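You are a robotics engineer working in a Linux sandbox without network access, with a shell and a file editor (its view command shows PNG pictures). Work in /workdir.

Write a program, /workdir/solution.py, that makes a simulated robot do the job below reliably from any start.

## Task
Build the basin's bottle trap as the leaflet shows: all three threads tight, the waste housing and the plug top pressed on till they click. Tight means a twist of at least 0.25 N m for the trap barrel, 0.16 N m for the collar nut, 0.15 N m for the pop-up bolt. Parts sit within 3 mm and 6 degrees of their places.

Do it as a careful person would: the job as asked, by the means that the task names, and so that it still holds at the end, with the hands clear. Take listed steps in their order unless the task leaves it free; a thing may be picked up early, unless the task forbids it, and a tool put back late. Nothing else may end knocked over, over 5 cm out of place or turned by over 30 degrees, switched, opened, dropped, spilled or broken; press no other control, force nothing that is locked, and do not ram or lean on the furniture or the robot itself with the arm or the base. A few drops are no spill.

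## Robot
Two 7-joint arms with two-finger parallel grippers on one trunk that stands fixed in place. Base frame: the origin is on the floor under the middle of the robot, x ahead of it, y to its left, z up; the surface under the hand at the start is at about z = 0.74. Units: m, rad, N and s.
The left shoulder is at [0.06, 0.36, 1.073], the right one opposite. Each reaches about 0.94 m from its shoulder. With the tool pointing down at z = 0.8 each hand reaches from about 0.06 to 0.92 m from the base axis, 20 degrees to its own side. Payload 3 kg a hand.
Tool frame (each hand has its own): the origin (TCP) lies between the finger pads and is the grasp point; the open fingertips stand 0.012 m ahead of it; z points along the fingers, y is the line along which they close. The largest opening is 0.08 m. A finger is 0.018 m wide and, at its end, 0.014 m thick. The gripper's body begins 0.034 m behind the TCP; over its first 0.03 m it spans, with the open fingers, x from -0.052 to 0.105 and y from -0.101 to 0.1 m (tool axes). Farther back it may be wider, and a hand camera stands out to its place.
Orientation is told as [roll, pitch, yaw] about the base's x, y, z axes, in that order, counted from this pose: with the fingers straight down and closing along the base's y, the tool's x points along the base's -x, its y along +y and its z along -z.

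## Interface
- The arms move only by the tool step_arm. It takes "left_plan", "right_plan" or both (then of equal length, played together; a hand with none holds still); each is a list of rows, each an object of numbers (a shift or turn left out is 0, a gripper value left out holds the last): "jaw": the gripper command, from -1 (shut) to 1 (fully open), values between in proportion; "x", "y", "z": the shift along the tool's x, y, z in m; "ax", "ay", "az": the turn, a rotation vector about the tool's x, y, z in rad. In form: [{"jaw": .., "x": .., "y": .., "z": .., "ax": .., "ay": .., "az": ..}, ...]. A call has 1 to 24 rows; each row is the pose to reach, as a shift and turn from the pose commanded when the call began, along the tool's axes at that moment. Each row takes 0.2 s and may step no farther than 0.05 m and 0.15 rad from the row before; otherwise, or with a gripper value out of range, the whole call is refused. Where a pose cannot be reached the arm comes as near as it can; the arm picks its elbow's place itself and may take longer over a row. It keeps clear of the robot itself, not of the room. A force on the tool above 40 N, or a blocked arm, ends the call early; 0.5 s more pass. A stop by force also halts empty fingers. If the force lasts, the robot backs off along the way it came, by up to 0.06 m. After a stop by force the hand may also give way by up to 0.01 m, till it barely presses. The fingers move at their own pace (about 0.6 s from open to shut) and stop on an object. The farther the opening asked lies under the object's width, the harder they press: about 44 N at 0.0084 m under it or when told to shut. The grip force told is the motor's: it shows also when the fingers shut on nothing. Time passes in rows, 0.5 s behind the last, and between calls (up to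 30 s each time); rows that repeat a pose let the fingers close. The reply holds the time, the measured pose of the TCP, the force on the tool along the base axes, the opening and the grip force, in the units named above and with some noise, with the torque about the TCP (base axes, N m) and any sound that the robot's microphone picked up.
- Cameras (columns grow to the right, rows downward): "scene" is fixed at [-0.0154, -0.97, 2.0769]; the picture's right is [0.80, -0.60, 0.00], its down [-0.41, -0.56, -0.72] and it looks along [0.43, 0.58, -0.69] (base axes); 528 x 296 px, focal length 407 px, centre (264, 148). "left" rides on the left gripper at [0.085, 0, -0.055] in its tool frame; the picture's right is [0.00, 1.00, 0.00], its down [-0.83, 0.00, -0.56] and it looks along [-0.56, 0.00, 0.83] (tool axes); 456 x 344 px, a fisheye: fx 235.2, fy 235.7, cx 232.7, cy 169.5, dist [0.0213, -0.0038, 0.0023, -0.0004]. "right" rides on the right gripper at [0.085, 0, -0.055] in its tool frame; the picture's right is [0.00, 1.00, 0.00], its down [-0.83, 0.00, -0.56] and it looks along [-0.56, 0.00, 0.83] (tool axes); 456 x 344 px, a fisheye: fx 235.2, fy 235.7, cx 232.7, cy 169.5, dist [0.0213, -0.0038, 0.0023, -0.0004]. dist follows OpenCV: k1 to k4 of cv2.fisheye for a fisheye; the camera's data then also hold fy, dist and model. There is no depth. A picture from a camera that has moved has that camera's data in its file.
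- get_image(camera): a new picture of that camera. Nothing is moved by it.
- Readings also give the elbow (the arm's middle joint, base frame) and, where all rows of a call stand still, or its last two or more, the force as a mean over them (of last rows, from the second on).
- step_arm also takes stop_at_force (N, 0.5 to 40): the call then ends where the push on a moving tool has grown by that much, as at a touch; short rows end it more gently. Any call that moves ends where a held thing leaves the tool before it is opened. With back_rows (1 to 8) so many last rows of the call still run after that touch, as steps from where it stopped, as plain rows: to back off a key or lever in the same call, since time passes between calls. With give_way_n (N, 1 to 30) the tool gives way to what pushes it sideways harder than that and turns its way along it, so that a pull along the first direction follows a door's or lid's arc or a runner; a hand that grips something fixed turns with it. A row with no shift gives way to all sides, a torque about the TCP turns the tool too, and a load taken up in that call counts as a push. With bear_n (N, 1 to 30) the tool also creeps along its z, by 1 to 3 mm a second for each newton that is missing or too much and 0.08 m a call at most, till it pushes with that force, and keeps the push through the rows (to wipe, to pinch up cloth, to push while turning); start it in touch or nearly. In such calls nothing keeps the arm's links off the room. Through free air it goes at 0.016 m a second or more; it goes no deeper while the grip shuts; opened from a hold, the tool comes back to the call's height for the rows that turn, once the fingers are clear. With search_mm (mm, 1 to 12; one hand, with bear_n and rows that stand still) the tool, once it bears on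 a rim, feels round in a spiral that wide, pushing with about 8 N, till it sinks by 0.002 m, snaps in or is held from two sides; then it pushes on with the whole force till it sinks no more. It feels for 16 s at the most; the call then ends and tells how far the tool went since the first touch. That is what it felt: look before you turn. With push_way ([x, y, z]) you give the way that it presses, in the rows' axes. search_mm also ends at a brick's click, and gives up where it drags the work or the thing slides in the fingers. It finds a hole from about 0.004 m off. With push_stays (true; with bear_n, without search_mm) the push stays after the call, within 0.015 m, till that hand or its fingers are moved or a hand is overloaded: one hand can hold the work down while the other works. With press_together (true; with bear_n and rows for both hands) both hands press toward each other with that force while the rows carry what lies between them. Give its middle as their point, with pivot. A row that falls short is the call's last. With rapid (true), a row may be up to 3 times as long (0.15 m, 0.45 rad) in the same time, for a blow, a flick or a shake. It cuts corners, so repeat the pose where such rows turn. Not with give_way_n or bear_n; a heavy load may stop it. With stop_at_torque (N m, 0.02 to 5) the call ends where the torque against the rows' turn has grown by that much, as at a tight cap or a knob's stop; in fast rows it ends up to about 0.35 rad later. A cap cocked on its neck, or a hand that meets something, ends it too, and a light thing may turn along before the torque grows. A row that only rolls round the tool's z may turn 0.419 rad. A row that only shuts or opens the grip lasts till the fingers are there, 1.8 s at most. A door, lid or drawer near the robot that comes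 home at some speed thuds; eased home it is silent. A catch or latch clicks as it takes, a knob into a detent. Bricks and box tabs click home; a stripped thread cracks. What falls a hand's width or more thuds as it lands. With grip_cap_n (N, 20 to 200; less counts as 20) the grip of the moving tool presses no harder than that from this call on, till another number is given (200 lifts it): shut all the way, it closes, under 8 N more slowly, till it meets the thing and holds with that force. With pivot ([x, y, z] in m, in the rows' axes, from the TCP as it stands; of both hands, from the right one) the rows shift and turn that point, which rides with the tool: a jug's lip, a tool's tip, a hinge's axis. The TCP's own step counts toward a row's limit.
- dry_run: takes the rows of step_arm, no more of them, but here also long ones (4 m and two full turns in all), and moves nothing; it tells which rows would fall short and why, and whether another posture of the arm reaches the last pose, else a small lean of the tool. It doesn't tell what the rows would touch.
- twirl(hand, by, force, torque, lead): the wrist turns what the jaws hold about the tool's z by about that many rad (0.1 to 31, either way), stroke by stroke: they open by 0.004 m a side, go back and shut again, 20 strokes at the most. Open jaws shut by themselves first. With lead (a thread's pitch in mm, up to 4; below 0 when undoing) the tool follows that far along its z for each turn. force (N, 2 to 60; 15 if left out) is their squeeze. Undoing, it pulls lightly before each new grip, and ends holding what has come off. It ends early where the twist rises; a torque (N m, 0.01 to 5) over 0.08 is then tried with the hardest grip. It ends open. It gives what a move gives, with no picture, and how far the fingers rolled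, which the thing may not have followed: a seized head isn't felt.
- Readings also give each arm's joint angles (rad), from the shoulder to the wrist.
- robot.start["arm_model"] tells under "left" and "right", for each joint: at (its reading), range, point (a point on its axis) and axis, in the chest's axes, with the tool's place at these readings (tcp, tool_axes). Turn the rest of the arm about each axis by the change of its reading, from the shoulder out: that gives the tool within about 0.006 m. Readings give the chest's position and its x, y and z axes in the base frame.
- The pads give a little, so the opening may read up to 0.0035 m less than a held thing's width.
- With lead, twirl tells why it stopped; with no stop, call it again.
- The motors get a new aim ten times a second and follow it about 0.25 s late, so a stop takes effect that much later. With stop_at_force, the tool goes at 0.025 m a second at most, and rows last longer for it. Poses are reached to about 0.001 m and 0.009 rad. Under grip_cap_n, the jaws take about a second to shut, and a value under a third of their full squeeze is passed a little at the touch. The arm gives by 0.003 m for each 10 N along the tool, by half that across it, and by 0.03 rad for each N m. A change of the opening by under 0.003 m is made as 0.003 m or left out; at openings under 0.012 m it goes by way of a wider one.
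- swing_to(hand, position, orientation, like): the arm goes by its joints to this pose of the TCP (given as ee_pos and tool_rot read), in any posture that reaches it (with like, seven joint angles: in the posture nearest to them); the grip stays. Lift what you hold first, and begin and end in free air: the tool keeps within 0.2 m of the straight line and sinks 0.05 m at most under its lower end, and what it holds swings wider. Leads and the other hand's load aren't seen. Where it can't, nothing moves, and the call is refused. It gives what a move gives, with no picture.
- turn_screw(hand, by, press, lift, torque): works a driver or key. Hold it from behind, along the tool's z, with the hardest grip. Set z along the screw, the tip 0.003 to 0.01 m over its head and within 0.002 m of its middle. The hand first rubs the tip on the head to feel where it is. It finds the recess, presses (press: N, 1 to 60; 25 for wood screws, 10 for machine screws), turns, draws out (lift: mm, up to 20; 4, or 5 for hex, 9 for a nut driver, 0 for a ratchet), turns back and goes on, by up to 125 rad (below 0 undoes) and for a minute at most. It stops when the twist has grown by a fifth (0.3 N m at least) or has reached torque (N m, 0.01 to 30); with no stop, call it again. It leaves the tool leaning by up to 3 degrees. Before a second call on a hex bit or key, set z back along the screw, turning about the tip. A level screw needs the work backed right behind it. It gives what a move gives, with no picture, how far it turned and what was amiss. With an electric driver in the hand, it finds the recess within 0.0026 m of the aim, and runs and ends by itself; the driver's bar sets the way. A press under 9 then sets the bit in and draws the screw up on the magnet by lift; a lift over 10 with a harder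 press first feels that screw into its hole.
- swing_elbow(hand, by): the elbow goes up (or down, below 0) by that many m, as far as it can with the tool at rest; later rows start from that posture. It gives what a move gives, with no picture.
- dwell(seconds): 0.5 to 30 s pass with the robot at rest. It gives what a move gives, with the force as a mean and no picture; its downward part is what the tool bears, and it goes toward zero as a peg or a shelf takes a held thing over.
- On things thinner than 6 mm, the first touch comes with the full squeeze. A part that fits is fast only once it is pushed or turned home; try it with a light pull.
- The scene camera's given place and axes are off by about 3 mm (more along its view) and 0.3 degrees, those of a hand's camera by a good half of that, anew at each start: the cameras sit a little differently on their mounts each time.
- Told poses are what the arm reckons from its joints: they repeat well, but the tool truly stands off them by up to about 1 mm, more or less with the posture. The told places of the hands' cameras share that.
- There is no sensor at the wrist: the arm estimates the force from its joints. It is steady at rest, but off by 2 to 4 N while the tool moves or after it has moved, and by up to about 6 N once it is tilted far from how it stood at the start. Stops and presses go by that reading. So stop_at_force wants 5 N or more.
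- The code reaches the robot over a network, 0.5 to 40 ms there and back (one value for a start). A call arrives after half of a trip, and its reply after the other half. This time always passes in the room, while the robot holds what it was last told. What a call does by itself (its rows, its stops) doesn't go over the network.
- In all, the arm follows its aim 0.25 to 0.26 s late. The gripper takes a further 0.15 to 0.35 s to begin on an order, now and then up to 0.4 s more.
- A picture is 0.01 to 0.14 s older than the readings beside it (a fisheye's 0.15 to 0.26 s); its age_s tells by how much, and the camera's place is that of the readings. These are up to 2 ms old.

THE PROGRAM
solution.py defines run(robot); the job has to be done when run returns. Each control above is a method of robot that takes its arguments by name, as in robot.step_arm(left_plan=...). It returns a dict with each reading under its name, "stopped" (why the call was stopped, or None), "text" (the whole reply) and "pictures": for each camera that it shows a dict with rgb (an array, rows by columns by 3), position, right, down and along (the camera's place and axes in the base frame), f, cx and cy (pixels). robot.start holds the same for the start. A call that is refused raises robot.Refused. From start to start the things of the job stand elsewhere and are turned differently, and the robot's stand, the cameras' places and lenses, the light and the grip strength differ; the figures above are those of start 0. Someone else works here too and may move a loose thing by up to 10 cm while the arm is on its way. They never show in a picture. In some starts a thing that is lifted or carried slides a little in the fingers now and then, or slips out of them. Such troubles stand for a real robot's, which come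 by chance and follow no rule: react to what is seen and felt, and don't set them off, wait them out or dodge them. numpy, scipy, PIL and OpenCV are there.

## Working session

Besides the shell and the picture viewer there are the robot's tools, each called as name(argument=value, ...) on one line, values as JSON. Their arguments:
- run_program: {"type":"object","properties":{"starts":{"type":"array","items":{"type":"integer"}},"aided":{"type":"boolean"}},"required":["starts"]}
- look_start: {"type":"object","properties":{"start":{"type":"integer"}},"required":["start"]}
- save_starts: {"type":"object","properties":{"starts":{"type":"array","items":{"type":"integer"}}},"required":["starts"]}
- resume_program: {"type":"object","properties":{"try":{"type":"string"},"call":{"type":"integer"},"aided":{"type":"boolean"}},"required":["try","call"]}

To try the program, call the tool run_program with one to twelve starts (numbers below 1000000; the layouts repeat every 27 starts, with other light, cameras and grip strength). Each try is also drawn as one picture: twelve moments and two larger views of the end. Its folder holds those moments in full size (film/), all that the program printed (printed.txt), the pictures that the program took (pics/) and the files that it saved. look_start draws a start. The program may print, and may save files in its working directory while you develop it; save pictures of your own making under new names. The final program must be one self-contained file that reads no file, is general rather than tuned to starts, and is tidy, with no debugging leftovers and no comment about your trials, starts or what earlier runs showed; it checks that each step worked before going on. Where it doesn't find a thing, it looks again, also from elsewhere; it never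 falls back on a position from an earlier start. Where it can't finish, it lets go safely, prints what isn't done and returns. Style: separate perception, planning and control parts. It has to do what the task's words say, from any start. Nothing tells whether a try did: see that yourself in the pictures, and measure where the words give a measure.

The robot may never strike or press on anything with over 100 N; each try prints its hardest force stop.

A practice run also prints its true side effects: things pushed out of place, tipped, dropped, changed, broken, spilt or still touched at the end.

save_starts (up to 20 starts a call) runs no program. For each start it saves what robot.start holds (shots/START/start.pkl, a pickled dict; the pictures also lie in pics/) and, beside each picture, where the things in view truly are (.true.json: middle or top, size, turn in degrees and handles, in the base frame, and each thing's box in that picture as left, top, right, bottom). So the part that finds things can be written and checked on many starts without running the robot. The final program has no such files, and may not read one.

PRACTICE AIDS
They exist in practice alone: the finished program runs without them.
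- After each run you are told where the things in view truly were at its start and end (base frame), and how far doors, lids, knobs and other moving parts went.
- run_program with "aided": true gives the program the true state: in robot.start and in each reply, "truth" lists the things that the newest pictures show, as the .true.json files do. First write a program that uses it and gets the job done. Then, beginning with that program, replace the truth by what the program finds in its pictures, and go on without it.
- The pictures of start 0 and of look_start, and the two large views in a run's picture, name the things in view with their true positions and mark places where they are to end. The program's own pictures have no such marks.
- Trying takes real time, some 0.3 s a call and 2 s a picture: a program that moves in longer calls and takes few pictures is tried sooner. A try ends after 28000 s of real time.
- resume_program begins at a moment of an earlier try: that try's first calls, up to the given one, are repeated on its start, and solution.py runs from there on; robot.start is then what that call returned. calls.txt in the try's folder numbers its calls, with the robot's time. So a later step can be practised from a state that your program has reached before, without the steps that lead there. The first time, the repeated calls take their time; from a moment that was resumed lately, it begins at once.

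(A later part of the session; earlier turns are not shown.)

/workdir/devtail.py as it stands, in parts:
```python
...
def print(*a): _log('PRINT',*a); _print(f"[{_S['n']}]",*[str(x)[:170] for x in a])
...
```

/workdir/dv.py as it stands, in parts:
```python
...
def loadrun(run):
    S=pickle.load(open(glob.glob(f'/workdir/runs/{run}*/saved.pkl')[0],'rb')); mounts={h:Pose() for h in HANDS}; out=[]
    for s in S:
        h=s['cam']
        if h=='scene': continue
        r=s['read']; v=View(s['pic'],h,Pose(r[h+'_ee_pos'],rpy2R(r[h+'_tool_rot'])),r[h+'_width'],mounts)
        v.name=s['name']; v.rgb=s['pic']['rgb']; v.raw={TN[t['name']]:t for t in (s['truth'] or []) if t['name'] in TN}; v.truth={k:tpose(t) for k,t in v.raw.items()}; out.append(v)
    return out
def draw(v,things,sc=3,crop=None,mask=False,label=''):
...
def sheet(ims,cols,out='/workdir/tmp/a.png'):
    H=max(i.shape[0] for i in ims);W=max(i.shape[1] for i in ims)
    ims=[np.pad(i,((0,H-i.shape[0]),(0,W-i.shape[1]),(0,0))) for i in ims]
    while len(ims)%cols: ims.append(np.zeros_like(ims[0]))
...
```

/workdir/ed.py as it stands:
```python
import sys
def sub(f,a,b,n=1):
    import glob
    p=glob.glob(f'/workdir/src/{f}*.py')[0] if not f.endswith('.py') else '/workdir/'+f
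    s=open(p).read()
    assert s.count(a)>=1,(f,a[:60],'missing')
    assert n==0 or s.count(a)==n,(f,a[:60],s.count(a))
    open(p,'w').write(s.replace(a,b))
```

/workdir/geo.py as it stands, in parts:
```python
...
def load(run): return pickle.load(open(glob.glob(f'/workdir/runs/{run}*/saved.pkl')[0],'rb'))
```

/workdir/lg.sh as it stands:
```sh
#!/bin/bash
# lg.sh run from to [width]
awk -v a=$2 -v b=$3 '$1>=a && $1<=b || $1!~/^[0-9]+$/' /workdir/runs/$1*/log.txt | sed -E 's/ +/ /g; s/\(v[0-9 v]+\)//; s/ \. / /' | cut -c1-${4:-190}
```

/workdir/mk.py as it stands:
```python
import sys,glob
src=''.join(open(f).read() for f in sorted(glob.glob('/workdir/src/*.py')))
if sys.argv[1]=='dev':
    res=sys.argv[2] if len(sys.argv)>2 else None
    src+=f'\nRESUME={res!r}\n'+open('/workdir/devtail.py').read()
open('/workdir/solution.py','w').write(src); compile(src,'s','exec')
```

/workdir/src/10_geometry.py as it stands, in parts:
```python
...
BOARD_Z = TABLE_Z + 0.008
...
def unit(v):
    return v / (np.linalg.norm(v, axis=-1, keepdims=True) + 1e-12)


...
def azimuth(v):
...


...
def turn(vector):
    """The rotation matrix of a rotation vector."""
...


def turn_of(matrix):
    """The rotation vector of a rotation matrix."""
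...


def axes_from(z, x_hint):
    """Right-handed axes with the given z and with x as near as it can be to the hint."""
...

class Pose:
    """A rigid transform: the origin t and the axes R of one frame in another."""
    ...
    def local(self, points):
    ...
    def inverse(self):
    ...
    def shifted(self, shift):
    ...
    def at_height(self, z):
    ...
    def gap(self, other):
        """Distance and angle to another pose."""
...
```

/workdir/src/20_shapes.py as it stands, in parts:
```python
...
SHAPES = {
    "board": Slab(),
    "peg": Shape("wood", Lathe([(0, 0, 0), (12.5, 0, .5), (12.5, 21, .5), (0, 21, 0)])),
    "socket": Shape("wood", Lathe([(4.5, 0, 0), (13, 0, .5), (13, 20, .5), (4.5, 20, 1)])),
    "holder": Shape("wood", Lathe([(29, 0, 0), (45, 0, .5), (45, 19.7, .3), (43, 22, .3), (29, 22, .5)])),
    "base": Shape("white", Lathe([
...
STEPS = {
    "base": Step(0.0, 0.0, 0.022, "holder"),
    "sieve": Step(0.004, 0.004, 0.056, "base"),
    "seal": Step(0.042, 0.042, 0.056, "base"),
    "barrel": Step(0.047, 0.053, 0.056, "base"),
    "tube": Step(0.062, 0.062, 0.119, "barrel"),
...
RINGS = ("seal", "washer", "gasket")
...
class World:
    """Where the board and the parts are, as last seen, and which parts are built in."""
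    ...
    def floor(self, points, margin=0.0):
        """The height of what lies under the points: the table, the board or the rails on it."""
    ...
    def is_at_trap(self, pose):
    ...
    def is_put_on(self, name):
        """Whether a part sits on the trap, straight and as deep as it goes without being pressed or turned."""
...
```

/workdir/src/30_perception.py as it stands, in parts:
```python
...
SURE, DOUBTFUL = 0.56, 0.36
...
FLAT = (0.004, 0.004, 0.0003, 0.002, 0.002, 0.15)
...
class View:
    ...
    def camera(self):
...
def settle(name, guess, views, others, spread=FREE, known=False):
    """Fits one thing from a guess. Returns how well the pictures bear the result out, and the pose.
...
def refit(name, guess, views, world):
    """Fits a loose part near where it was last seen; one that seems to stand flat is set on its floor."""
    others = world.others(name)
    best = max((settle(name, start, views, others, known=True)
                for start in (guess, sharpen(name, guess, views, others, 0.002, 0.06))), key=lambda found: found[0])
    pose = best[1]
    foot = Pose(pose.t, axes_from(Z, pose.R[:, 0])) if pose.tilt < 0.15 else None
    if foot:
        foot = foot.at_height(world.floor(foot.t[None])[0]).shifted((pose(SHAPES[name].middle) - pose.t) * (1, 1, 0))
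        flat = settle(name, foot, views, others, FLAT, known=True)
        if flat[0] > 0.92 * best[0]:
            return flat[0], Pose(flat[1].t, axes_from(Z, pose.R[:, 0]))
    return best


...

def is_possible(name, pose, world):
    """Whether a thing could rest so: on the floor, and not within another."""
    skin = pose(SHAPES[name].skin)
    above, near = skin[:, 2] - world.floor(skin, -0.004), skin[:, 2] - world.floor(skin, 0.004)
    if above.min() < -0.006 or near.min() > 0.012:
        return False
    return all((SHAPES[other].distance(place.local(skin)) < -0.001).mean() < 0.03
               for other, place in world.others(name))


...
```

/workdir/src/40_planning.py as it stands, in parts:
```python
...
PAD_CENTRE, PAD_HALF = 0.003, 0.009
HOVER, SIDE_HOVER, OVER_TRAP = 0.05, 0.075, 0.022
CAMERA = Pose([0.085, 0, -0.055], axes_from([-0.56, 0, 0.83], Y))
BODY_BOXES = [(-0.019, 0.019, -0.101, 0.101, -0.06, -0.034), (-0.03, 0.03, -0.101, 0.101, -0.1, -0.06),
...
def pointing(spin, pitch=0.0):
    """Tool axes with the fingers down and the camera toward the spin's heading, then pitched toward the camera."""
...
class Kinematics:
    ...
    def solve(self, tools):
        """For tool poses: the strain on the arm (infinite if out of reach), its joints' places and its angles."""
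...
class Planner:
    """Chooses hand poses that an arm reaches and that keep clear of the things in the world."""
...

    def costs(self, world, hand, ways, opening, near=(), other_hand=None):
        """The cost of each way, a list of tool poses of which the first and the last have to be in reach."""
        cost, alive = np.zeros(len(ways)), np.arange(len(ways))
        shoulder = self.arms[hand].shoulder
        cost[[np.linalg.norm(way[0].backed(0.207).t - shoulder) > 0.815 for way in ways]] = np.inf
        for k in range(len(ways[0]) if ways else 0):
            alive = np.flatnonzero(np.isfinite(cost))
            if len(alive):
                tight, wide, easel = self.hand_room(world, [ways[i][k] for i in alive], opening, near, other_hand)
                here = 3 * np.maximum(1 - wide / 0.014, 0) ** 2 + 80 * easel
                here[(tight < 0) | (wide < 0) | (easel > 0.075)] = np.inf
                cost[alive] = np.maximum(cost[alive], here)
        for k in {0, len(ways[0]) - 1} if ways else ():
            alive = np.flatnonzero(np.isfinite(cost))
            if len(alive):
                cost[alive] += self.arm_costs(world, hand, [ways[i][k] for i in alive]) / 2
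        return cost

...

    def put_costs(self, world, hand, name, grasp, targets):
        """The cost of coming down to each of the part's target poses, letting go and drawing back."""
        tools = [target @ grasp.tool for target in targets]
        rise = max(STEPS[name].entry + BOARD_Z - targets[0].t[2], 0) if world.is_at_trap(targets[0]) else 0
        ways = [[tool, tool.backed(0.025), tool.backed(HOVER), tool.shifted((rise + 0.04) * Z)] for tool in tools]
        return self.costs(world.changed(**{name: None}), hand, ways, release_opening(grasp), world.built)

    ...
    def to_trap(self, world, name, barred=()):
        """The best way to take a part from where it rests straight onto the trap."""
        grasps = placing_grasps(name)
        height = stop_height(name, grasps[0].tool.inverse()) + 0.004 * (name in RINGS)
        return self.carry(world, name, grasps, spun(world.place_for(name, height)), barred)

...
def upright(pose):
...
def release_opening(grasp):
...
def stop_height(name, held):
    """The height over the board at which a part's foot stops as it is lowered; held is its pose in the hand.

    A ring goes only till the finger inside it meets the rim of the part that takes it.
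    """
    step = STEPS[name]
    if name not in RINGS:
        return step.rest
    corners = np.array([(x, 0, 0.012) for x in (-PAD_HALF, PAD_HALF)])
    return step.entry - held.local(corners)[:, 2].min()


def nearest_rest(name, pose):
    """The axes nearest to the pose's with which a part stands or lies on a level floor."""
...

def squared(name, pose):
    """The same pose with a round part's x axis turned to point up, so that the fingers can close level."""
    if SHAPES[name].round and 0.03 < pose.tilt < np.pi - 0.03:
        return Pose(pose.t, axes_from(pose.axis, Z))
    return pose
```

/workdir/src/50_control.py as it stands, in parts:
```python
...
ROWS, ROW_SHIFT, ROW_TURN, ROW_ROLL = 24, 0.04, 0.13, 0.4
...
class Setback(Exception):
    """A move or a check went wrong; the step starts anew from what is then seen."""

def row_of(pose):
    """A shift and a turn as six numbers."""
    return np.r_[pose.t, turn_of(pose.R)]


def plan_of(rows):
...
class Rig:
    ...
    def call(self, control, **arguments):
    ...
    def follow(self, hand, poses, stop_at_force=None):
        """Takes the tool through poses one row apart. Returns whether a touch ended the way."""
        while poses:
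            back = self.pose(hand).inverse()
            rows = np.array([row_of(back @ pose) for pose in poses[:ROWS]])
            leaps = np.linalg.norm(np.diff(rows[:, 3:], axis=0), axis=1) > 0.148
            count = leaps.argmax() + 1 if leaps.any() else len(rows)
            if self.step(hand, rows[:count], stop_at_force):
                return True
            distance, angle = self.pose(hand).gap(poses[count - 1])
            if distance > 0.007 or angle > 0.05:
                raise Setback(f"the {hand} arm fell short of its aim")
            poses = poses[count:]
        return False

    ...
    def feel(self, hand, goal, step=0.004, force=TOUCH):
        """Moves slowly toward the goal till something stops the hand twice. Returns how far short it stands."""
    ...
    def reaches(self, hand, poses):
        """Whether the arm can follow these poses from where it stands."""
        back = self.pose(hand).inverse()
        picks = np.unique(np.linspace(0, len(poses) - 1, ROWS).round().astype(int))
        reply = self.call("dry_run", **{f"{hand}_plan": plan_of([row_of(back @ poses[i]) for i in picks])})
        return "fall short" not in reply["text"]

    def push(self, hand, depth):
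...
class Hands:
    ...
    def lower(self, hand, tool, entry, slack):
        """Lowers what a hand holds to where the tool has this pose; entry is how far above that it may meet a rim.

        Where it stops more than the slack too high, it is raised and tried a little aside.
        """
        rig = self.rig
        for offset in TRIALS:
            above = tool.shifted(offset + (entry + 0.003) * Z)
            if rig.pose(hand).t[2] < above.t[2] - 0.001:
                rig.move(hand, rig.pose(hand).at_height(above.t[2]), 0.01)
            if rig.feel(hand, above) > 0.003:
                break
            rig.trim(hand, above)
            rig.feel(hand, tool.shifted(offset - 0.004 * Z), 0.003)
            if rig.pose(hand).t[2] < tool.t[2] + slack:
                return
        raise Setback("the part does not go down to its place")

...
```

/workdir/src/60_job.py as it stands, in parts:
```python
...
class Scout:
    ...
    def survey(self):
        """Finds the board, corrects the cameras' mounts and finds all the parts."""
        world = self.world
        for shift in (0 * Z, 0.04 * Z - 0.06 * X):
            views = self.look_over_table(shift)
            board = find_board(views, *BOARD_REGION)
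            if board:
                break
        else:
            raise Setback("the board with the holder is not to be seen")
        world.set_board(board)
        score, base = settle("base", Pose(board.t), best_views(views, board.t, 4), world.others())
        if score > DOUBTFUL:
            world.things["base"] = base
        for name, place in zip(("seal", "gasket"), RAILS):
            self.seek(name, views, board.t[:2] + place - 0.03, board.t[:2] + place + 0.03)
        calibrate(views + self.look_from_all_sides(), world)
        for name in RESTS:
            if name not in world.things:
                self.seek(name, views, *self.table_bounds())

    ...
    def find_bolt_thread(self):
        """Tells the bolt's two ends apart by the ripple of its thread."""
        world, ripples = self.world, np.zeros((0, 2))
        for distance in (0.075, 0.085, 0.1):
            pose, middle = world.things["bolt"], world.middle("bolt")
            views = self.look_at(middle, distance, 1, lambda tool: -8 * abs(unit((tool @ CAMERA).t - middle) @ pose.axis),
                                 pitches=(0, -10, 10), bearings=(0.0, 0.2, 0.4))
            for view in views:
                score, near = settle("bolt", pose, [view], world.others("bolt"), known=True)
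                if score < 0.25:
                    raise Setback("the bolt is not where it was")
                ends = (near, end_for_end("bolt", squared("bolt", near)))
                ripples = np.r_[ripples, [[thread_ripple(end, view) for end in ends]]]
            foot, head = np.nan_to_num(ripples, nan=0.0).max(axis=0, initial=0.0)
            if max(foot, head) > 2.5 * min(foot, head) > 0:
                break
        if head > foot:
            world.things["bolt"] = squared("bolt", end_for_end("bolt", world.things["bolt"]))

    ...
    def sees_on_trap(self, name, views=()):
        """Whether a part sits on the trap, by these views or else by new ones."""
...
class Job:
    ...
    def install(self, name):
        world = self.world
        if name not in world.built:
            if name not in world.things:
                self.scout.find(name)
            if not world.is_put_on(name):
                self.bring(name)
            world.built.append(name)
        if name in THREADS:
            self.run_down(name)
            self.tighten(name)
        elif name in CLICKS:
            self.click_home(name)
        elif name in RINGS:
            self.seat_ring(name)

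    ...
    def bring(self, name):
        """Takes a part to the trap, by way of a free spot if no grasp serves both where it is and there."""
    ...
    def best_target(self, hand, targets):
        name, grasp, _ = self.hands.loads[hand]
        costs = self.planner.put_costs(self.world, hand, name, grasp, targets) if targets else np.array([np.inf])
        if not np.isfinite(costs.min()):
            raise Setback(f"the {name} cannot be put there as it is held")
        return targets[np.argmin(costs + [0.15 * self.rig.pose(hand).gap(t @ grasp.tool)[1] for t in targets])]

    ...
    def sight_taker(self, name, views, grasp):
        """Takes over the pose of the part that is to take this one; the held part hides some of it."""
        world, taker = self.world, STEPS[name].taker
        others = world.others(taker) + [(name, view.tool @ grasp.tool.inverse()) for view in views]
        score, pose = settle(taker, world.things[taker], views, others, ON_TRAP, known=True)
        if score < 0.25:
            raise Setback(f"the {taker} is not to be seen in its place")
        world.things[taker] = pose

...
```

```bash
cd /workdir && cat >> dv.py <<'EOF'
def load2(run):
    S=pickle.load(open(glob.glob(f'/workdir/runs/{run}*/saved.pkl')[0],'rb')); V=loadrun(run)
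    for k,(s,v) in enumerate(zip(S,V)):
        v.k=k; v.mounts={h:Pose(*p) for h,p in s['mounts'].items()}; v.things={n:Pose(*p) for n,p in s['things'].items()}; v.built=s['built']; v.read=s['read']
    return V
def wld(v):
    w=World(); w.things=dict(v.things); w.built=list(v.built); w.board=Pose(w.things['holder'].t,turn(Z*(azimuth(w.things['peg'].t-w.things['holder'].t)-np.arctan2(.32,.06)))); return w
def byname(V,*ns): return [next(v for v in V if int(v.name)==n) for n in ns]
def start_of(run):
    return pickle.load(open(sorted(glob.glob(f'/workdir/runs/{run}*/state*.pkl'))[0],'rb'))['start']
def fp(x): return f'<{x.t[0]*1000:.1f} {x.t[1]*1000:.1f} {x.t[2]*1000:.1f} t{np.degrees(x.tilt):.1f} x{np.degrees(azimuth(x.R[:,0])):.0f}>'
EOF
cat > tmp/t1.py <<'EOF'
exec(open('/workdir/dv.py').read())
V=load2('033_start5'); P=Planner(start_of('033_start5'))
print(P.arms['left'].low,P.arms['left'].high,P.arms['left'].axes[6],P.arms['right'].low,P.arms['right'].high)
for v in V[6:32]:
    q=P.arms[v.hand].solve([v.tool]); print(v.name,v.hand,fp(v.tool),np.round(v.read[v.hand+'_joint angles'],2),np.round(q[2][0],2),round(q[0][0],1))
ims=[]
for v in byname(V,201,204):
    th={n:v.things[n] for n in v.built}; th['barrel']=v.tool@Pose([-.0692,.0001,.0026],Pose([0,0,0.0687],pointing(np.pi/2,np.pi/2)).inverse().R)
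    ims.append(draw(v,{},2)); 
sheet(ims,2)
EOF
python tmp/t1.py
```

```text
[-2.86234 -1.72788 -2.86234  0.10472 -2.86234 -0.57596 -3.64774] [2.86234 1.72788 2.86234 3.03687 2.86234 3.12414 2.07694] [-7.99799644e-04  5.00319777e-04  9.99999555e-01] [-2.86234 -1.72788 -2.86234  0.10472 -2.86234 -0.57596 -3.64774] [2.86234 1.72788 2.86234 3.03687 2.86234 3.12414 2.07694]
25 left <708.9 136.9 885.4 t179.9 x-94> [ 0.53  0.65 -0.24  1.65  0.18  0.87  1.72] [ 0.24  0.63  0.11  1.65 -0.09  0.86  1.88] 1.5
28 left <708.7 136.5 884.3 t179.9 x-169> [ 0.33  0.63 -0.    1.65 -0.    0.86  0.53] [ 0.24  0.64  0.11  1.65 -0.09  0.86  0.58] 0.0
31 left <709.4 136.1 885.5 t179.8 x117> [ 0.13  0.65  0.23  1.64 -0.18  0.87 -0.66] [ 0.24  0.64  0.11  1.65 -0.08  0.87 -0.72] 0.0
34 left <708.9 137.1 884.2 t179.9 x43> [-0.06  0.69  0.46  1.64 -0.37  0.9  -1.85] [ 0.24  0.63  0.11  1.65 -0.09  0.86 -2.02] 0.0
40 right <708.4 -202.3 884.1 t179.6 x94> [ 0.2   0.58  0.04  1.73 -0.03  0.83  1.75] [ 0.13  0.59  0.12  1.73 -0.09  0.83  1.79] 0.7
43 right <709.5 -204.3 886.0 t179.9 x169> [-0.02  0.6   0.28  1.74 -0.22  0.84  0.56] [ 0.13  0.58  0.12  1.74 -0.09  0.83  0.49] 0.0
46 right <709.1 -202.9 884.7 t179.8 x-117> [-0.22  0.65  0.52  1.73 -0.41  0.87 -0.61] [ 0.13  0.58  0.12  1.74 -0.09  0.82 -0.8 ] 0.0
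49 right <708.9 -203.4 884.6 t179.9 x-43> [-0.38  0.73  0.73  1.71 -0.59  0.93 -1.81] [ 0.13  0.58  0.12  1.74 -0.09  0.82 -2.1 ] 0.0
53 right <788.3 -25.3 904.1 t155.0 x14> [-0.1   0.98  0.74  1.38 -1.    0.67 -2.44] [ 0.34  0.81  0.11  1.44 -0.26  0.47 -2.79] 0.0
56 right <808.4 -17.9 857.4 t154.8 x15> [-0.03  1.12  0.69  1.23 -1.02  0.66 -2.46] [ 0.36  0.96  0.09  1.29 -0.26  0.46 -2.8 ] 0.0
67 right <827.6 -11.1 841.1 t154.4 x15> [ 0.04  1.21  0.66  1.07 -1.    0.69 -2.52] [ 0.38  1.08  0.08  1.12 -0.27  0.51 -2.8 ] 0.0
70 right <738.4 -30.6 890.8 t154.3 x-31> [ 0.12  0.83  0.53  1.46 -1.01  0.92 -1.51] [ 0.4   0.76  0.14  1.49 -0.7   0.78 -1.63] 0.0
73 right <738.3 -30.4 890.9 t154.5 x15> [-0.14  0.86  0.71  1.62 -1.09  0.58 -2.28] [ 0.37  0.69  0.08  1.69 -0.36  0.34 -2.67] 0.0
95 right <717.3 -35.1 862.9 t156.0 x15> [-0.11  0.83  0.64  1.69 -1.08  0.52 -2.25] [ 0.39  0.69  0.06  1.76 -0.37  0.29 -2.65] 0.0
112 left <677.1 124.7 874.3 t175.6 x165> [ 0.26  0.59  0.13  1.75 -0.2   0.83  0.25] [ 0.28  0.59  0.11  1.75 -0.19  0.83  0.24] 0.0
115 left <677.5 125.4 825.4 t175.7 x165> [ 0.27  0.68  0.12  1.75 -0.22  0.74  0.26] [ 0.29  0.67  0.09  1.75 -0.19  0.74  0.24] 0.0
123 left <678.4 130.4 801.2 t180.0 x165> [ 0.22  0.72  0.15  1.76 -0.16  0.68  0.2 ] [ 0.26  0.71  0.1   1.76 -0.1   0.67  0.16] 0.0
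131 left <624.8 145.3 930.2 t179.8 x165> [ 0.18  0.34  0.2   2.   -0.09  0.8   0.17] [ 0.23  0.34  0.14  2.   -0.07  0.8   0.15] 0.0
134 left <691.6 183.4 930.1 t179.6 x75> [-0.08  0.51  0.4   1.77 -0.25  0.91 -1.4 ] [ 0.18  0.48  0.1   1.78 -0.07  0.89 -1.52] 0.0
137 left <699.7 93.9 834.2 t179.7 x75> [ 0.09  0.78  0.35  1.6  -0.33  0.82 -1.25] [ 0.29  0.74  0.12  1.61 -0.1   0.79 -1.38] 0.0
140 left <694.9 92.2 832.8 t179.7 x165> [ 0.33  0.73  0.08  1.63 -0.07  0.78  0.18] [ 0.3   0.73  0.12  1.63 -0.11  0.78  0.2 ] 0.0
144 left <697.1 95.2 873.1 t168.4 x-120> [ 0.51  0.78 -0.16  1.38  0.12  1.18  1.38] [ 0.29  0.78  0.13  1.38 -0.1   1.18  1.49] 0.0
147 left <687.9 100.2 822.4 t168.3 x-120> [ 0.51  0.83 -0.15  1.44  0.14  1.08  1.36] [ 0.29  0.83  0.13  1.44 -0.1   1.08  1.48] 0.0
157 left <678.8 102.1 805.0 t168.0 x-120> [ 0.52  0.84 -0.15  1.48  0.13  1.04  1.37] [ 0.3   0.83  0.12  1.48 -0.11  1.04  1.5 ] 0.0
160 left <733.7 -4.2 847.2 t174.2 x-166> [0.47 1.04 0.02 1.   0.05 1.18 0.7 ] [ 0.39  1.05  0.15  1.   -0.07  1.18  0.75] 0.2
163 left <716.4 -16.3 847.0 t174.4 x-120> [ 0.56  0.94 -0.09  1.22  0.2   1.    1.45] [ 0.39  0.94  0.17  1.22 -0.05  0.99  1.56] 0.0
```

View /workdir/tmp/a.png

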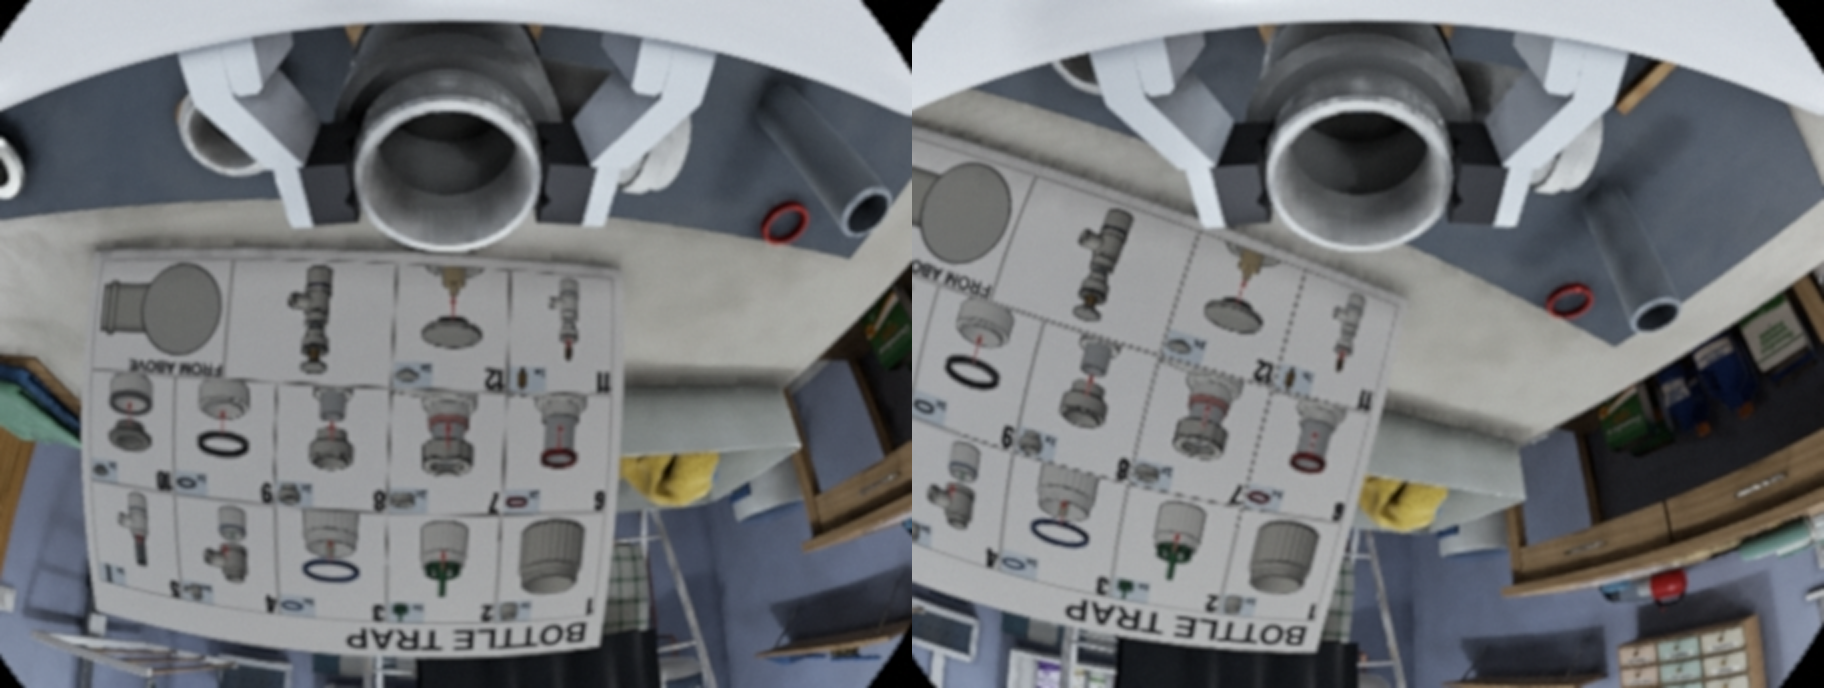

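```bash
cd /workdir && python - <<'EOF'
from ed import sub
sub('60','''            world.things["base"] = base
''','''            world.things["base"] = upright(base).at_height(BOARD_Z)
''')
sub('60','''            if not world.is_put_on(name):
                self.bring(name)
''','''            if not (world.is_put_on(name) or world.is_at_trap(world.things[name]) and self.scout.sees_on_trap(name)):
                self.bring(name)
''')
sub('40','''    A ring goes only till the finger inside it meets the rim of the part that takes it.
    """
    step = STEPS[name]
    if name not in RINGS:
        return step.rest
    corners = np.array([(x, 0, 0.012) for x in (-PAD_HALF, PAD_HALF)])
    return step.entry - held.local(corners)[:, 2].min()
''','''    With a ring or the sieve the fingertips stay at the rim of the part that takes it; it slides down the rest.
    """
    step = STEPS[name]
    if name not in (*RINGS, "sieve"):
        return step.rest
    corners = np.array([(x, 0, 0.012) for x in (-PAD_HALF, PAD_HALF)])
    return step.entry - held.local(corners)[:, 2].min() + (OVERSHOOT + 0.0015) * (name == "sieve")
''')
sub('40','''HOVER, SIDE_HOVER, OVER_TRAP = 0.05, 0.075, 0.022
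''','''HOVER, SIDE_HOVER, OVER_TRAP, OVERSHOOT = 0.05, 0.075, 0.022, 0.004
''')
sub('50','rig.feel(hand, tool.shifted(offset - 0.004 * Z), 0.003)','rig.feel(hand, tool.shifted(offset - OVERSHOOT * Z), 0.003)')
sub('40','''        height = stop_height(name, grasps[0].tool.inverse()) + 0.004 * (name in RINGS)''','''        height = stop_height(name, grasps[0].tool.inverse()) + OVERSHOOT * (name in RINGS)''')
sub('40','''    def costs(self, world, hand, ways, opening, near=(), other_hand=None):
        """The cost of each way, a list of tool poses of which the first and the last have to be in reach."""''','''    def costs(self, world, hand, ways, opening, near=(), other_hand=None, slack=0.0):
        """The cost of each way, a list of tool poses of which the first and the last have to be in reach."""''')
sub('40','''                here = 3 * np.maximum(1 - wide / 0.014, 0) ** 2 + 80 * easel
                here[(tight < 0) | (wide < 0) | (easel > 0.075)] = np.inf''','''                here = 3 * np.maximum(1 - wide / 0.014, 0) ** 2 + 80 * easel - 500 * np.minimum(tight, 0)
                here[(np.minimum(tight, wide) < -slack) | (easel > 0.075)] = np.inf''')
sub('40','''    def put_costs(self, world, hand, name, grasp, targets):''','''    def put_costs(self, world, hand, name, grasp, targets, slack=0.0):''')
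sub('40','''ways, release_opening(grasp), world.built)''','''ways, release_opening(grasp), world.built, slack=slack)''')
sub('60','''self.planner.put_costs(self.world, hand, name, grasp, targets) if''','''self.planner.put_costs(self.world, hand, name, grasp, targets, 0.003) if''')
sub('50','''        reply = self.call("dry_run", **{f"{hand}_plan": plan_of([row_of(back @ poses[i]) for i in picks])})
        return "fall short" not in reply["text"]
''','''        rows = rows_through([back @ poses[i] for i in picks])
        return "fall short" not in self.call("dry_run", **{f"{hand}_plan": plan_of(rows)})["text"]
''')
sub('50','''def row_of(pose):
    """A shift and a turn as six numbers."""
    return np.r_[pose.t, turn_of(pose.R)]
''','''def rows_through(poses):
    """Each pose as a shift and a turn; a turn grows past half a circle where the poses go on that way."""
    rows, last = [], np.zeros(3)
    for pose in poses:
        vector = turn_of(pose.R)
        last = min(vector, vector - 2 * np.pi * unit(vector), key=lambda choice: np.linalg.norm(choice - last))
        rows.append(np.r_[pose.t, last])
    return np.array(rows)
''')
sub('50','''            rows = np.array([row_of(back @ pose) for pose in poses[:ROWS]])
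''','''            rows = rows_through([back @ pose for pose in poses[:ROWS]])
''')
sub('60','''        """Takes over the pose of the part that is to take this one; the held part hides some of it."""''','''        """Takes over the pose of the part that is to take this one, unless the held part hides it."""''')
sub('60','''        if score < 0.25:
            raise Setback(f"the {taker} is not to be seen in its place")
        world.things[taker] = pose
''','''        if score > DOUBTFUL:
            world.things[taker] = pose
''')
sub('30','''    pose = best[1]
    foot = Pose(pose.t, axes_from(Z, pose.R[:, 0])) if pose.tilt < 0.15 else None
    if foot:
        foot = foot.at_height(world.floor(foot.t[None])[0]).shifted((pose(SHAPES[name].middle) - pose.t) * (1, 1, 0))
        flat = settle(name, foot, views, others, FLAT, known=True)
        if flat[0] > 0.92 * best[0]:
            return flat[0], Pose(flat[1].t, axes_from(Z, pose.R[:, 0]))
    return best
''','''    score, pose = best
    middle, level = pose(SHAPES[name].middle), nearest_rest(name, pose)
    if pose.gap(Pose(R=level))[1] < 0.15:
        rest = Pose(middle - level @ SHAPES[name].middle, level)
        sight = sum(unit(middle - view.camera.t) for view in views)
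        lift = world.floor(middle[None])[0] - lowest(name, rest)
        if abs(lift) < 0.007:
            flat = settle(name, rest.shifted(lift * sight / min(sight[2], -0.5)), views, others, FLAT, known=True)
            if flat[0] > 0.92 * score:
                return flat
    return best
''')
sub('30','''one that seems to stand flat is set on its floor.''','''one that seems to rest level is set on its floor.''')
EOF
grep -n "def nearest_rest" -A12 src/40_planning.py | head -3; grep -n "def resting_poses" -A10 src/30_perception.py
```

```text
531:def nearest_rest(name, pose):
532-    """The axes nearest to the pose's with which a part stands or lies on a level floor."""
533-    up = pose.R[2]
351:def resting_poses(name, tilt):
352-    """The thing's poses on a floor at height 0 with its middle over the origin, for a tilt in degrees."""
353-    shape, level = SHAPES[name], tilt in (0, 180)
354-    rolls = (0,) if shape.round or level else (np.pi / 2 - 0.19, 0.19 - np.pi / 2)
355-    for yaw in np.linspace(0, 2 * np.pi, 1 if shape.round and level else 24, endpoint=False):
356-        for roll in rolls:
357-            R = turn(yaw * Z) @ turn(np.radians(tilt) * Y) @ turn(roll * Z)
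358-            middle = R @ shape.middle
359-            yield Pose([-middle[0], -middle[1], -(shape.skin @ R[2]).min()], R)
360-
361-
```

```bash
cd /workdir && python - <<'EOF'
from ed import sub
s=open('src/40_planning.py').read()
i=s.index('def nearest_rest'); j=s.index('def squared')
blk=s[i:j]; open('src/40_planning.py','w').write(s[:i]+s[j:])
sub('30','def is_possible(',blk+'def is_possible(')
sub('30','''    if pose.gap(Pose(R=level))[1] < 0.15:''','''    if SHAPES[name].round and pose.gap(Pose(R=level))[1] < 0.15:''')
sub('30','''- lowest(name, rest)''','''- rest(SHAPES[name].skin)[:, 2].min()''')
EOF
python mk.py dev
```

```text
(no output)
```

run_program(starts=[7,1,5], aided=true)

```text
start 7: the program ran to its end; ended at 526 s after 342 calls; force stops 0; side effects: none; picture: runs/034_start7/film.png
truly, at the start (base frame, m): hair sieve middle [0.637, 0.0, 0.777], turned -66.0 degrees; base seal middle [0.672, 0.155, 0.759], turned -90.0 degrees; dip tube middle [0.774, 0.129, 0.797], turned -51.0 degrees; tube washer middle [0.743, 0.36, 0.751], turned 114.0 degrees; waste gasket middle [0.672, -0.205, 0.76], turned -90.0 degrees; strainer flange middle [0.789, -0.172, 0.757], turned 176.0 degrees; trap barrel middle [0.62, 0.368, 0.77], turned 153.0 degrees; collar nut middle [0.639, -0.113, 0.758], turned 26.0 degrees; waste housing middle [0.775, -0.067, 0.769], turned 81.0 degrees; pop-up bolt middle [0.706, -0.317, 0.759], turned 85.0 degrees; plug top middle [0.81, -0.326, 0.758], turned -170.0 degrees; trap base middle [0.74, 0.02, 0.776], turned -90.0 degrees; grey draining board middle [0.74, 0.02, 0.755], turned -90.0 degrees
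truly, at the end (base frame, m): base seal middle [0.74, 0.02, 0.792], turned -146.0 degrees; dip tube middle [0.774, 0.129, 0.797], turned -51.0 degrees; tube washer middle [0.743, 0.36, 0.751], turned 114.0 degrees; waste gasket middle [0.672, -0.205, 0.76], turned -90.0 degrees; strainer flange middle [0.789, -0.172, 0.757], turned 176.0 degrees; trap barrel middle [0.741, 0.037, 0.831], turned 88.0 degrees; collar nut middle [0.639, -0.113, 0.758], turned 26.0 degrees; waste housing middle [0.775, -0.067, 0.769], turned 81.0 degrees; pop-up bolt middle [0.705, -0.311, 0.759], turned 96.0 degrees; plug top middle [0.81, -0.326, 0.758], turned -170.0 degrees
[244] While fitting the barrel: the right hand has no free way
[256] While fitting the barrel: the right hand has no free way
[271] While fitting the barrel: the right hand has no free way
[283] While fitting the barrel: the right hand has no free way
[295] While fitting the barrel: the right hand has no free way
[307] While fitting the barrel: the right hand has no free way
[322] While fitting the barrel: the right hand has no free way
[337] While fitting the barrel: the right hand has no free way
[337] Stopping: gave up fitting the barrel
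[342] Not done: barrel, tube, washer, nut, housing, gasket, flange, bolt, plug

start 1: the program ran to its end; ended at 558 s after 359 calls; force stops 0; side effects: none; picture: runs/034_start1/film.png
truly, at the start (base frame, m): hair sieve middle [0.774, 0.078, 0.777], turned 88.0 degrees; base seal middle [0.672, 0.105, 0.759], turned -90.0 degrees; dip tube middle [0.688, 0.297, 0.797], turned -105.0 degrees; tube washer middle [0.848, 0.179, 0.751], turned -153.0 degrees; waste gasket middle [0.672, -0.255, 0.76], turned -90.0 degrees; strainer flange middle [0.769, -0.223, 0.757], turned -112.0 degrees; trap barrel middle [0.752, 0.177, 0.772], turned -91.0 degrees; collar nut middle [0.812, -0.118, 0.758], turned 125.0 degrees; waste housing middle [0.618, 0.001, 0.769], turned -108.0 degrees; pop-up bolt middle [0.734, -0.12, 0.759], turned 15.0 degrees; plug top middle [0.804, -0.411, 0.755], turned 15.0 degrees; trap base middle [0.74, -0.03, 0.776], turned -90.0 degrees; grey draining board middle [0.74, -0.03, 0.755], turned -90.0 degrees
truly, at the end (base frame, m): base seal middle [0.74, -0.028, 0.792], turned -91.0 degrees; dip tube middle [0.688, 0.297, 0.797], turned -105.0 degrees; tube washer middle [0.848, 0.179, 0.751], turned -153.0 degrees; waste gasket middle [0.672, -0.255, 0.76], turned -90.0 degrees; strainer flange middle [0.769, -0.223, 0.757], turned -112.0 degrees; trap barrel middle [0.75, -0.043, 0.832], turned -53.0 degrees; collar nut middle [0.812, -0.118, 0.758], turned 124.0 degrees; waste housing middle [0.618, 0.001, 0.769], turned -109.0 degrees; pop-up bolt middle [0.739, -0.119, 0.759], turned 14.0 degrees; plug top middle [0.804, -0.411, 0.755], turned 16.0 degrees
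[202] While fitting the barrel: the left hand has shut to 0.0529 m, not to 0.0400 m
[218] While fitting the barrel: the right hand has no free way
[283] While fitting the barrel: the left hand has no free way
[297] While fitting the barrel: the left hand has no free way
[312] While fitting the barrel: the left hand has no free way
[324] While fitting the barrel: the left hand has no free way
[339] While fitting the barrel: the left hand has no free way
[354] While fitting the barrel: the left hand has no free way
[354] Stopping: gave up fitting the barrel
[359] Not done: barrel, tube, washer, nut, housing, gasket, flange, bolt, plug

start 5: the program ran to its end; ended at 577 s after 376 calls; force stops 1, the hardest at 43 N; side effects: none; picture: runs/034_start5/film.png
truly, at the start (base frame, m): hair sieve middle [0.83, -0.01, 0.777], turned -53.0 degrees; base seal middle [0.672, 0.105, 0.759], turned -90.0 degrees; dip tube middle [0.76, 0.171, 0.797], turned -178.0 degrees; tube washer middle [0.843, 0.23, 0.751], turned 159.0 degrees; waste gasket middle [0.672, -0.255, 0.76], turned -90.0 degrees; strainer flange middle [0.804, -0.334, 0.757], turned -164.0 degrees; trap barrel middle [0.634, 0.254, 0.772], turned 113.0 degrees; collar nut middle [0.672, -0.165, 0.758], turned -90.0 degrees; waste housing middle [0.792, -0.13, 0.769], turned 118.0 degrees; pop-up bolt middle [0.738, -0.258, 0.759], turned 30.0 degrees; plug top middle [0.633, -0.082, 0.758], turned 86.0 degrees; trap base middle [0.74, -0.03, 0.776], turned -90.0 degrees; grey draining board middle [0.74, -0.03, 0.755], turned -90.0 degrees
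truly, at the end (base frame, m): base seal middle [0.739, -0.031, 0.792], turned 28.0 degrees; dip tube middle [0.76, 0.171, 0.797], turned -178.0 degrees; tube washer middle [0.843, 0.23, 0.751], turned 159.0 degrees; waste gasket middle [0.672, -0.255, 0.76], turned -90.0 degrees; strainer flange middle [0.804, -0.334, 0.757], turned -164.0 degrees; trap barrel middle [0.724, -0.023, 0.833], turned 154.0 degrees; collar nut middle [0.672, -0.165, 0.758], turned -90.0 degrees; waste housing middle [0.792, -0.131, 0.769], turned 118.0 degrees; pop-up bolt middle [0.744, -0.256, 0.759], turned 23.0 degrees; plug top middle [0.633, -0.082, 0.758], turned 86.0 degrees
[137] While fitting the barrel: stopped in row 6 (left hand): the held thing left the tool; the commanded pose is now the measured one
[227] While fitting the barrel: stopped in row 3 (left hand): the force on the tool passed its limit at 43 N (the readings are from after the stop); the commanded pose is now t
[243] While fitting the barrel: the right hand has no free way
[273] While fitting the barrel: the left hand has shut to 0.0530 m, not to 0.0400 m
[288] While fitting the barrel: the right hand has no free way
[307] While fitting the barrel: the left hand has no free way
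[357] While fitting the barrel: the right hand has no free way
[372] While fitting the barrel: the right hand has no free way
[372] Stopping: gave up fitting the barrel
[376] Not done: barrel, tube, washer, nut, housing, gasket, flange, bolt, plug
```

```bash
cd /workdir; ./lg.sh 034_start7 130 256 170| grep -v ' search ' | grep -v TEXT; ./lg.sh 034_start7 130 256 260| grep TEXT | head -3
```

```text
 131 197 feel left <651.7 393.3 776.0 t151.9 x61> -> 0.0009812 at<651.1 392.6 776.1 t151.9 x61> F[-0.8, 0.6, 0.9] 
 135 201 grip left 0.04 200 -> None w0.0392 f28.9 
 136 202 put_on left barrel [24]
 137 202 fit_held barrel <-64.9 -0.0 33.3 t115.0 x-84>  -> (0.5248 <-65.3 -0.2 33.5 t115.8 x-83>) d[-0.0004, -0.0002, 0.0002] a0.015 mid[0.6191, 0.3685, 0.8007] TRUTH [0.
 137 202 travel left <738.4 19.7 906.2 t115.8 x-0>
 141 211 travel left <738.8 18.4 906.2 t115.8 x46>
 144 213 fit_held barrel <-65.3 -0.2 33.5 t115.8 x-83>  -> (0.5079 <-65.9 -0.7 33.8 t116.0 x-83>) d[-0.0005, -0.0005, 0.0003] a0.004 mid[0.7311, 0.0349, 0.8684] TRUTH [0.
 144 213 sight_taker barrel  G<-0.6 1.4 74.0 t116.0 x-74>w0.04 -> None <739.7 19.8 747.9 t0.5 x-0>TRUTH [0.74, 0.02, 0.776] t0 y-90.0 
 144 213 lower left <739.2 18.2 875.0 t116.0 x46> 0.003 0.002
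 145 217 feel left <739.2 18.2 881.0 t116.0 x46> -> 0.0001026 at<739.2 18.3 881.1 t116.1 x46> F[0.0, 0.1, 3.1] 
 146 219 feel left <739.2 18.2 871.0 t116.0 x46> 0.003 -> 0.001678 at<739.1 18.1 872.7 t115.9 x46> F[-1.2, 1.0, 7.7] 
 146 219 let_go left 0.049
 149 222 fit_on_trap barrel  -> (0.6101 <739.9 19.8 798.2 t0.6 x120>) mid[0.7315, 0.0353, 0.8342] TRUTH [0.731, 0.035, 0.837] t0 y118.0 cpu2
 149 222 turn_part barrel 11.98
 149 222 travel left <739.9 19.8 919.9 t180.0 x-127> 0.052 (base sieve seal barrel)
 154 233 fit_on_trap barrel  -> (0.6244 <740.0 19.7 799.2 t0.8 x120>) mid[0.7315, 0.0352, 0.8351] TRUTH [0.731, 0.035, 0.837] t0 y118.0 cpu2
 154 233 travel left <740.0 19.7 920.9 t180.0 x-127> 0.052
 161 242 feel left <740.0 19.7 870.9 t180.0 x-127> -> 0.0005929 at<740.3 19.3 871.2 t179.8 x-128> F[-1.4, 0.6, 0.7] 
 164 244 wind barrel (0.4654 left <0.0 0.0 71.7 t180.0 x-127> 4.32) 11.98
 165 246 grip left 0.04 30 -> None w0.0394 f28.9 
 166 247 push left 0.006 -> None z0.8718 F[-3.6, -0.3, 11.9] 
 168 251 push left -0.006 -> None z0.8708 F[1.9, -0.1, 4.8] 
 172 258 grip left 0.04 30 -> None w0.0394 f29.4 
 173 259 push left 0.006 -> None z0.8702 F[-1.2, 1.3, 13.0] 
 175 263 push left -0.006 -> None z0.8690 F[-0.4, -0.2, 3.6] 
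 180 270 grip left 0.04 30 -> None w0.0389 f28.7 
 181 271 push left 0.006 -> None z0.8692 F[-2.3, 0.7, 13.0] 
 183 275 push left -0.006 -> None z0.8679 F[1.8, 1.2, 4.8] 
 186 278 look_at [0.74, 0.0197, 0.8854] 0.18
 186 278 travel left <755.1 23.7 979.6 t180.0 x15> 0.08
 190 281 travel left <735.9 34.8 979.6 t180.0 x105> 0.08
 193 284 fit_on_trap barrel  -> (0.5922 <740.8 20.0 796.8 t0.7 x150>) mid[0.7254, 0.0286, 0.8327] TRUTH [0.725, 0.028, 0.833] t0 y152.0 cpu5
 193 284 fit_on_trap barrel  -> (0.5922 <740.8 20.0 796.8 t0.7 x150>) mid[0.7254, 0.0286, 0.8327] TRUTH [0.725, 0.028, 0.833] t0 y152.0 cpu5
 193 284 turn_part barrel 7.404
 193 284 travel left <740.8 20.0 918.5 t180.0 x-127> 0.052 (base sieve seal barrel)
 197 301 fit_on_trap barrel  -> (0.6199 <740.9 20.0 795.3 t0.8 x154>) mid[0.7254, 0.0281, 0.8313] TRUTH [0.725, 0.028, 0.833] t0 y152.0 cpu2
 197 301 travel left <740.9 20.0 917.0 t180.0 x-127> 0.052
 204 310 feel left <740.9 20.0 867.0 t180.0 x-127> -> 0.0007848 at<741.3 19.4 866.7 t179.8 x-128> F[-0.7, 0.5, 1.4] 
 207 312 wind barrel (0.4654 left <0.0 0.0 71.7 t180.0 x-127> 4.32) 7.404
 208 313 grip left 0.04 30 -> None w0.0389 f29.3 
 209 314 push left 0.006 -> None z0.8681 F[-2.9, 1.2, 11.7] 
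 211 318 push left -0.006 -> None z0.8665 F[0.5, -1.5, 2.2] 
 217 326 grip left 0.04 30 -> None w0.0396 f29.1 
 218 327 push left 0.006 -> None z0.8665 F[-2.6, 1.8, 10.8] 
 220 331 push left -0.006 -> None z0.8657 F[-1.3, -1.9, 1.1] 
 223 334 look_at [0.7409, 0.02, 0.885] 0.18
 223 334 travel left <754.5 27.8 979.2 t180.0 x30> 0.08
 227 337 travel left <733.1 33.6 979.2 t180.0 x120> 0.08
 230 341 fit_on_trap barrel  -> (0.6191 <740.7 19.8 794.1 t0.6 x86>) mid[0.7415, 0.037, 0.8302] TRUTH [0.741, 0.037, 0.831] t0 y88.0 cpu5
 230 341 fit_on_trap barrel  -> (0.6191 <740.7 19.8 794.1 t0.6 x86>) mid[0.7415, 0.037, 0.8302] TRUTH [0.741, 0.037, 0.831] t0 y88.0 cpu5
 230 341 tighten barrel
 230 341 counter barrel -> (2.797 right G<-3.0 -5.2 22.7 t97.0 x60>w0.056 0.065 (1.094 left <0.0 0.0 71.7 t180.0 x113> 1.833)) 
 230 341 counter barrel -> (2.797 right G<5.2 -3.0 22.7 t97.0 x150>w0.056 0.065 (1.094 left <0.0 0.0 71.7 t180.0 x113> 1.833)) 
 230 341 counter barrel -> (2.797 right G<1.5 -5.8 22.7 t97.0 x105>w0.056 0.065 (1.094 left <0.0 0.0 71.7 t180.0 x113> 1.833)) 
 230 341 counter barrel -> (2.797 right G<5.8 1.5 22.7 t97.0 x-165>w0.056 0.065 (1.094 left <0.0 0.0 71.7 t180.0 x113> 1.833)) 
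 230 341 counter barrel -> (2.797 right G<-5.8 -1.5 22.7 t97.0 x15>w0.056 0.065 (1.094 left <0.0 0.0 71.7 t180.0 x113> 1.833)) 
 230 341 outlet_turn barrel -> 0 cpu4
 230 341 counter barrel -> (2.797 right G<-3.0 -5.2 22.7 t97.0 x60>w0.056 0.065 (1.094 left <0.0 0.0 71.7 t180.0 x113> 1.833)) 
 230 341 travel left <740.7 19.8 915.8 t180.0 x113> 0.052 (base sieve seal barrel)
 234 358 fit_on_trap barrel  -> (0.5915 <740.7 20.5 794.5 t1.0 x90>) mid[0.7408, 0.0374, 0.8307] TRUTH [0.741, 0.037, 0.831] t0 y88.0 cpu2
 234 358 travel left <740.7 20.5 916.2 t180.0 x113> 0.052
 238 365 feel left <740.7 20.5 866.2 t180.0 x113> -> 0.0006301 at<741.3 20.4 866.3 t180.0 x112> F[0.2, 0.8, 1.7] 
 241 367 travel right <699.5 -49.9 844.8 t97.0 x60> 0.074 (base sieve seal barrel)
 242 368 release_trap barrel left (2.797 right G<-3.0 -5.2 22.7 t97.0 x60>w0.056 0.065 (1.094 left <0.0 0.0 71.7 t180.0 x113> 1.833))
 244 374 PRINT While fitting the barrel: the right hand has no free way
 244 374 recover
 244 374 ===== barrel real563 cpu90
 244 374 tighten barrel
 244 374 counter barrel -> (2.797 right G<-3.0 -5.2 22.7 t97.0 x60>w0.056 0.065 (1.094 left <0.0 0.0 71.7 t180.0 x113> 1.833)) 
 244 374 counter barrel -> (2.797 right G<5.2 -3.0 22.7 t97.0 x150>w0.056 0.065 (1.094 left <0.0 0.0 71.7 t180.0 x113> 1.833)) 
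 244 374 counter barrel -> (2.797 right G<1.5 -5.8 22.7 t97.0 x105>w0.056 0.065 (1.094 left <0.0 0.0 71.7 t180.0 x113> 1.833)) 
 244 374 counter barrel -> (2.797 right G<5.8 1.5 22.7 t97.0 x-165>w0.056 0.065 (1.094 left <0.0 0.0 71.7 t180.0 x113> 1.833)) 
 244 374 counter barrel -> (2.797 right G<-5.8 -1.5 22.7 t97.0 x15>w0.056 0.065 (1.094 left <0.0 0.0 71.7 t180.0 x113> 1.833)) 
 244 374 outlet_turn barrel -> 0 cpu5
 244 374 counter barrel -> (2.797 right G<-3.0 -5.2 22.7 t97.0 x60>w0.056 0.065 (1.094 left <0.0 0.0 71.7 t180.0 x113> 1.833)) 
 244 374 travel left <740.7 20.5 916.2 t180.0 x113> 0.052 (base sieve seal barrel)
 247 379 fit_on_trap barrel  -> (0.5899 <740.6 20.6 794.3 t1.0 x90>) mid[0.7408, 0.0375, 0.8306] TRUTH [0.741, 0.037, 0.831] t0 y88.0 cpu3
 247 379 travel left <740.6 20.6 916.0 t180.0 x113> 0.052
 251 387 feel left <740.6 20.6 866.0 t180.0 x113> -> 0.001359 at<741.1 21.5 865.1 t179.7 x113> F[0.7, 0.7, 0.9] 
 254 389 travel right <699.5 -49.9 844.8 t97.0 x60> 0.074 (base sieve seal barrel)
 254 389 release_trap barrel left (2.797 right G<-3.0 -5.2 22.7 t97.0 x60>w0.056 0.065 (1.094 left <0.0 0.0 71.7 t180.0 x113> 1.833))
 256 394 PRINT While fitting the barrel: the right hand has no free way
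 256 394 recover
 256 394 ===== barrel real590 cpu100
 256 394 tighten barrel
 256 394 counter barrel -> (2.797 right G<-3.0 -5.2 22.7 t97.0 x60>w0.056 0.065 (1.094 left <0.0 0.0 71.7 t180.0 x113> 1.833)) 
 256 394 counter barrel -> (2.797 right G<5.2 -3.0 22.7 t97.0 x150>w0.056 0.065 (1.094 left <0.0 0.0 71.7 t180.0 x113> 1.833)) 
 256 394 counter barrel -> (2.797 right G<-5.2 3.0 22.7 t97.0 x-30>w0.056 0.065 (1.094 left <0.0 0.0 71.7 t180.0 x113> 1.833)) 
 256 394 counter barrel -> (2.797 right G<1.5 -5.8 22.7 t97.0 x105>w0.056 0.065 (1.094 left <0.0 0.0 71.7 t180.0 x113> 1.833)) 
 256 394 counter barrel -> (2.797 right G<-1.5 5.8 22.7 t97.0 x-75>w0.056 0.065 (1.094 left <0.0 0.0 71.7 t180.0 x113> 1.833)) 
 256 394 outlet_turn barrel -> 0 cpu5
 256 394 counter barrel -> (2.797 right G<-3.0 -5.2 22.7 t97.0 x60>w0.056 0.065 (1.094 left <0.0 0.0 71.7 t180.0 x113> 1.833)) 
 256 394 travel left <740.6 20.6 916.0 t180.0 x113> 0.052 (base sieve seal barrel)
```

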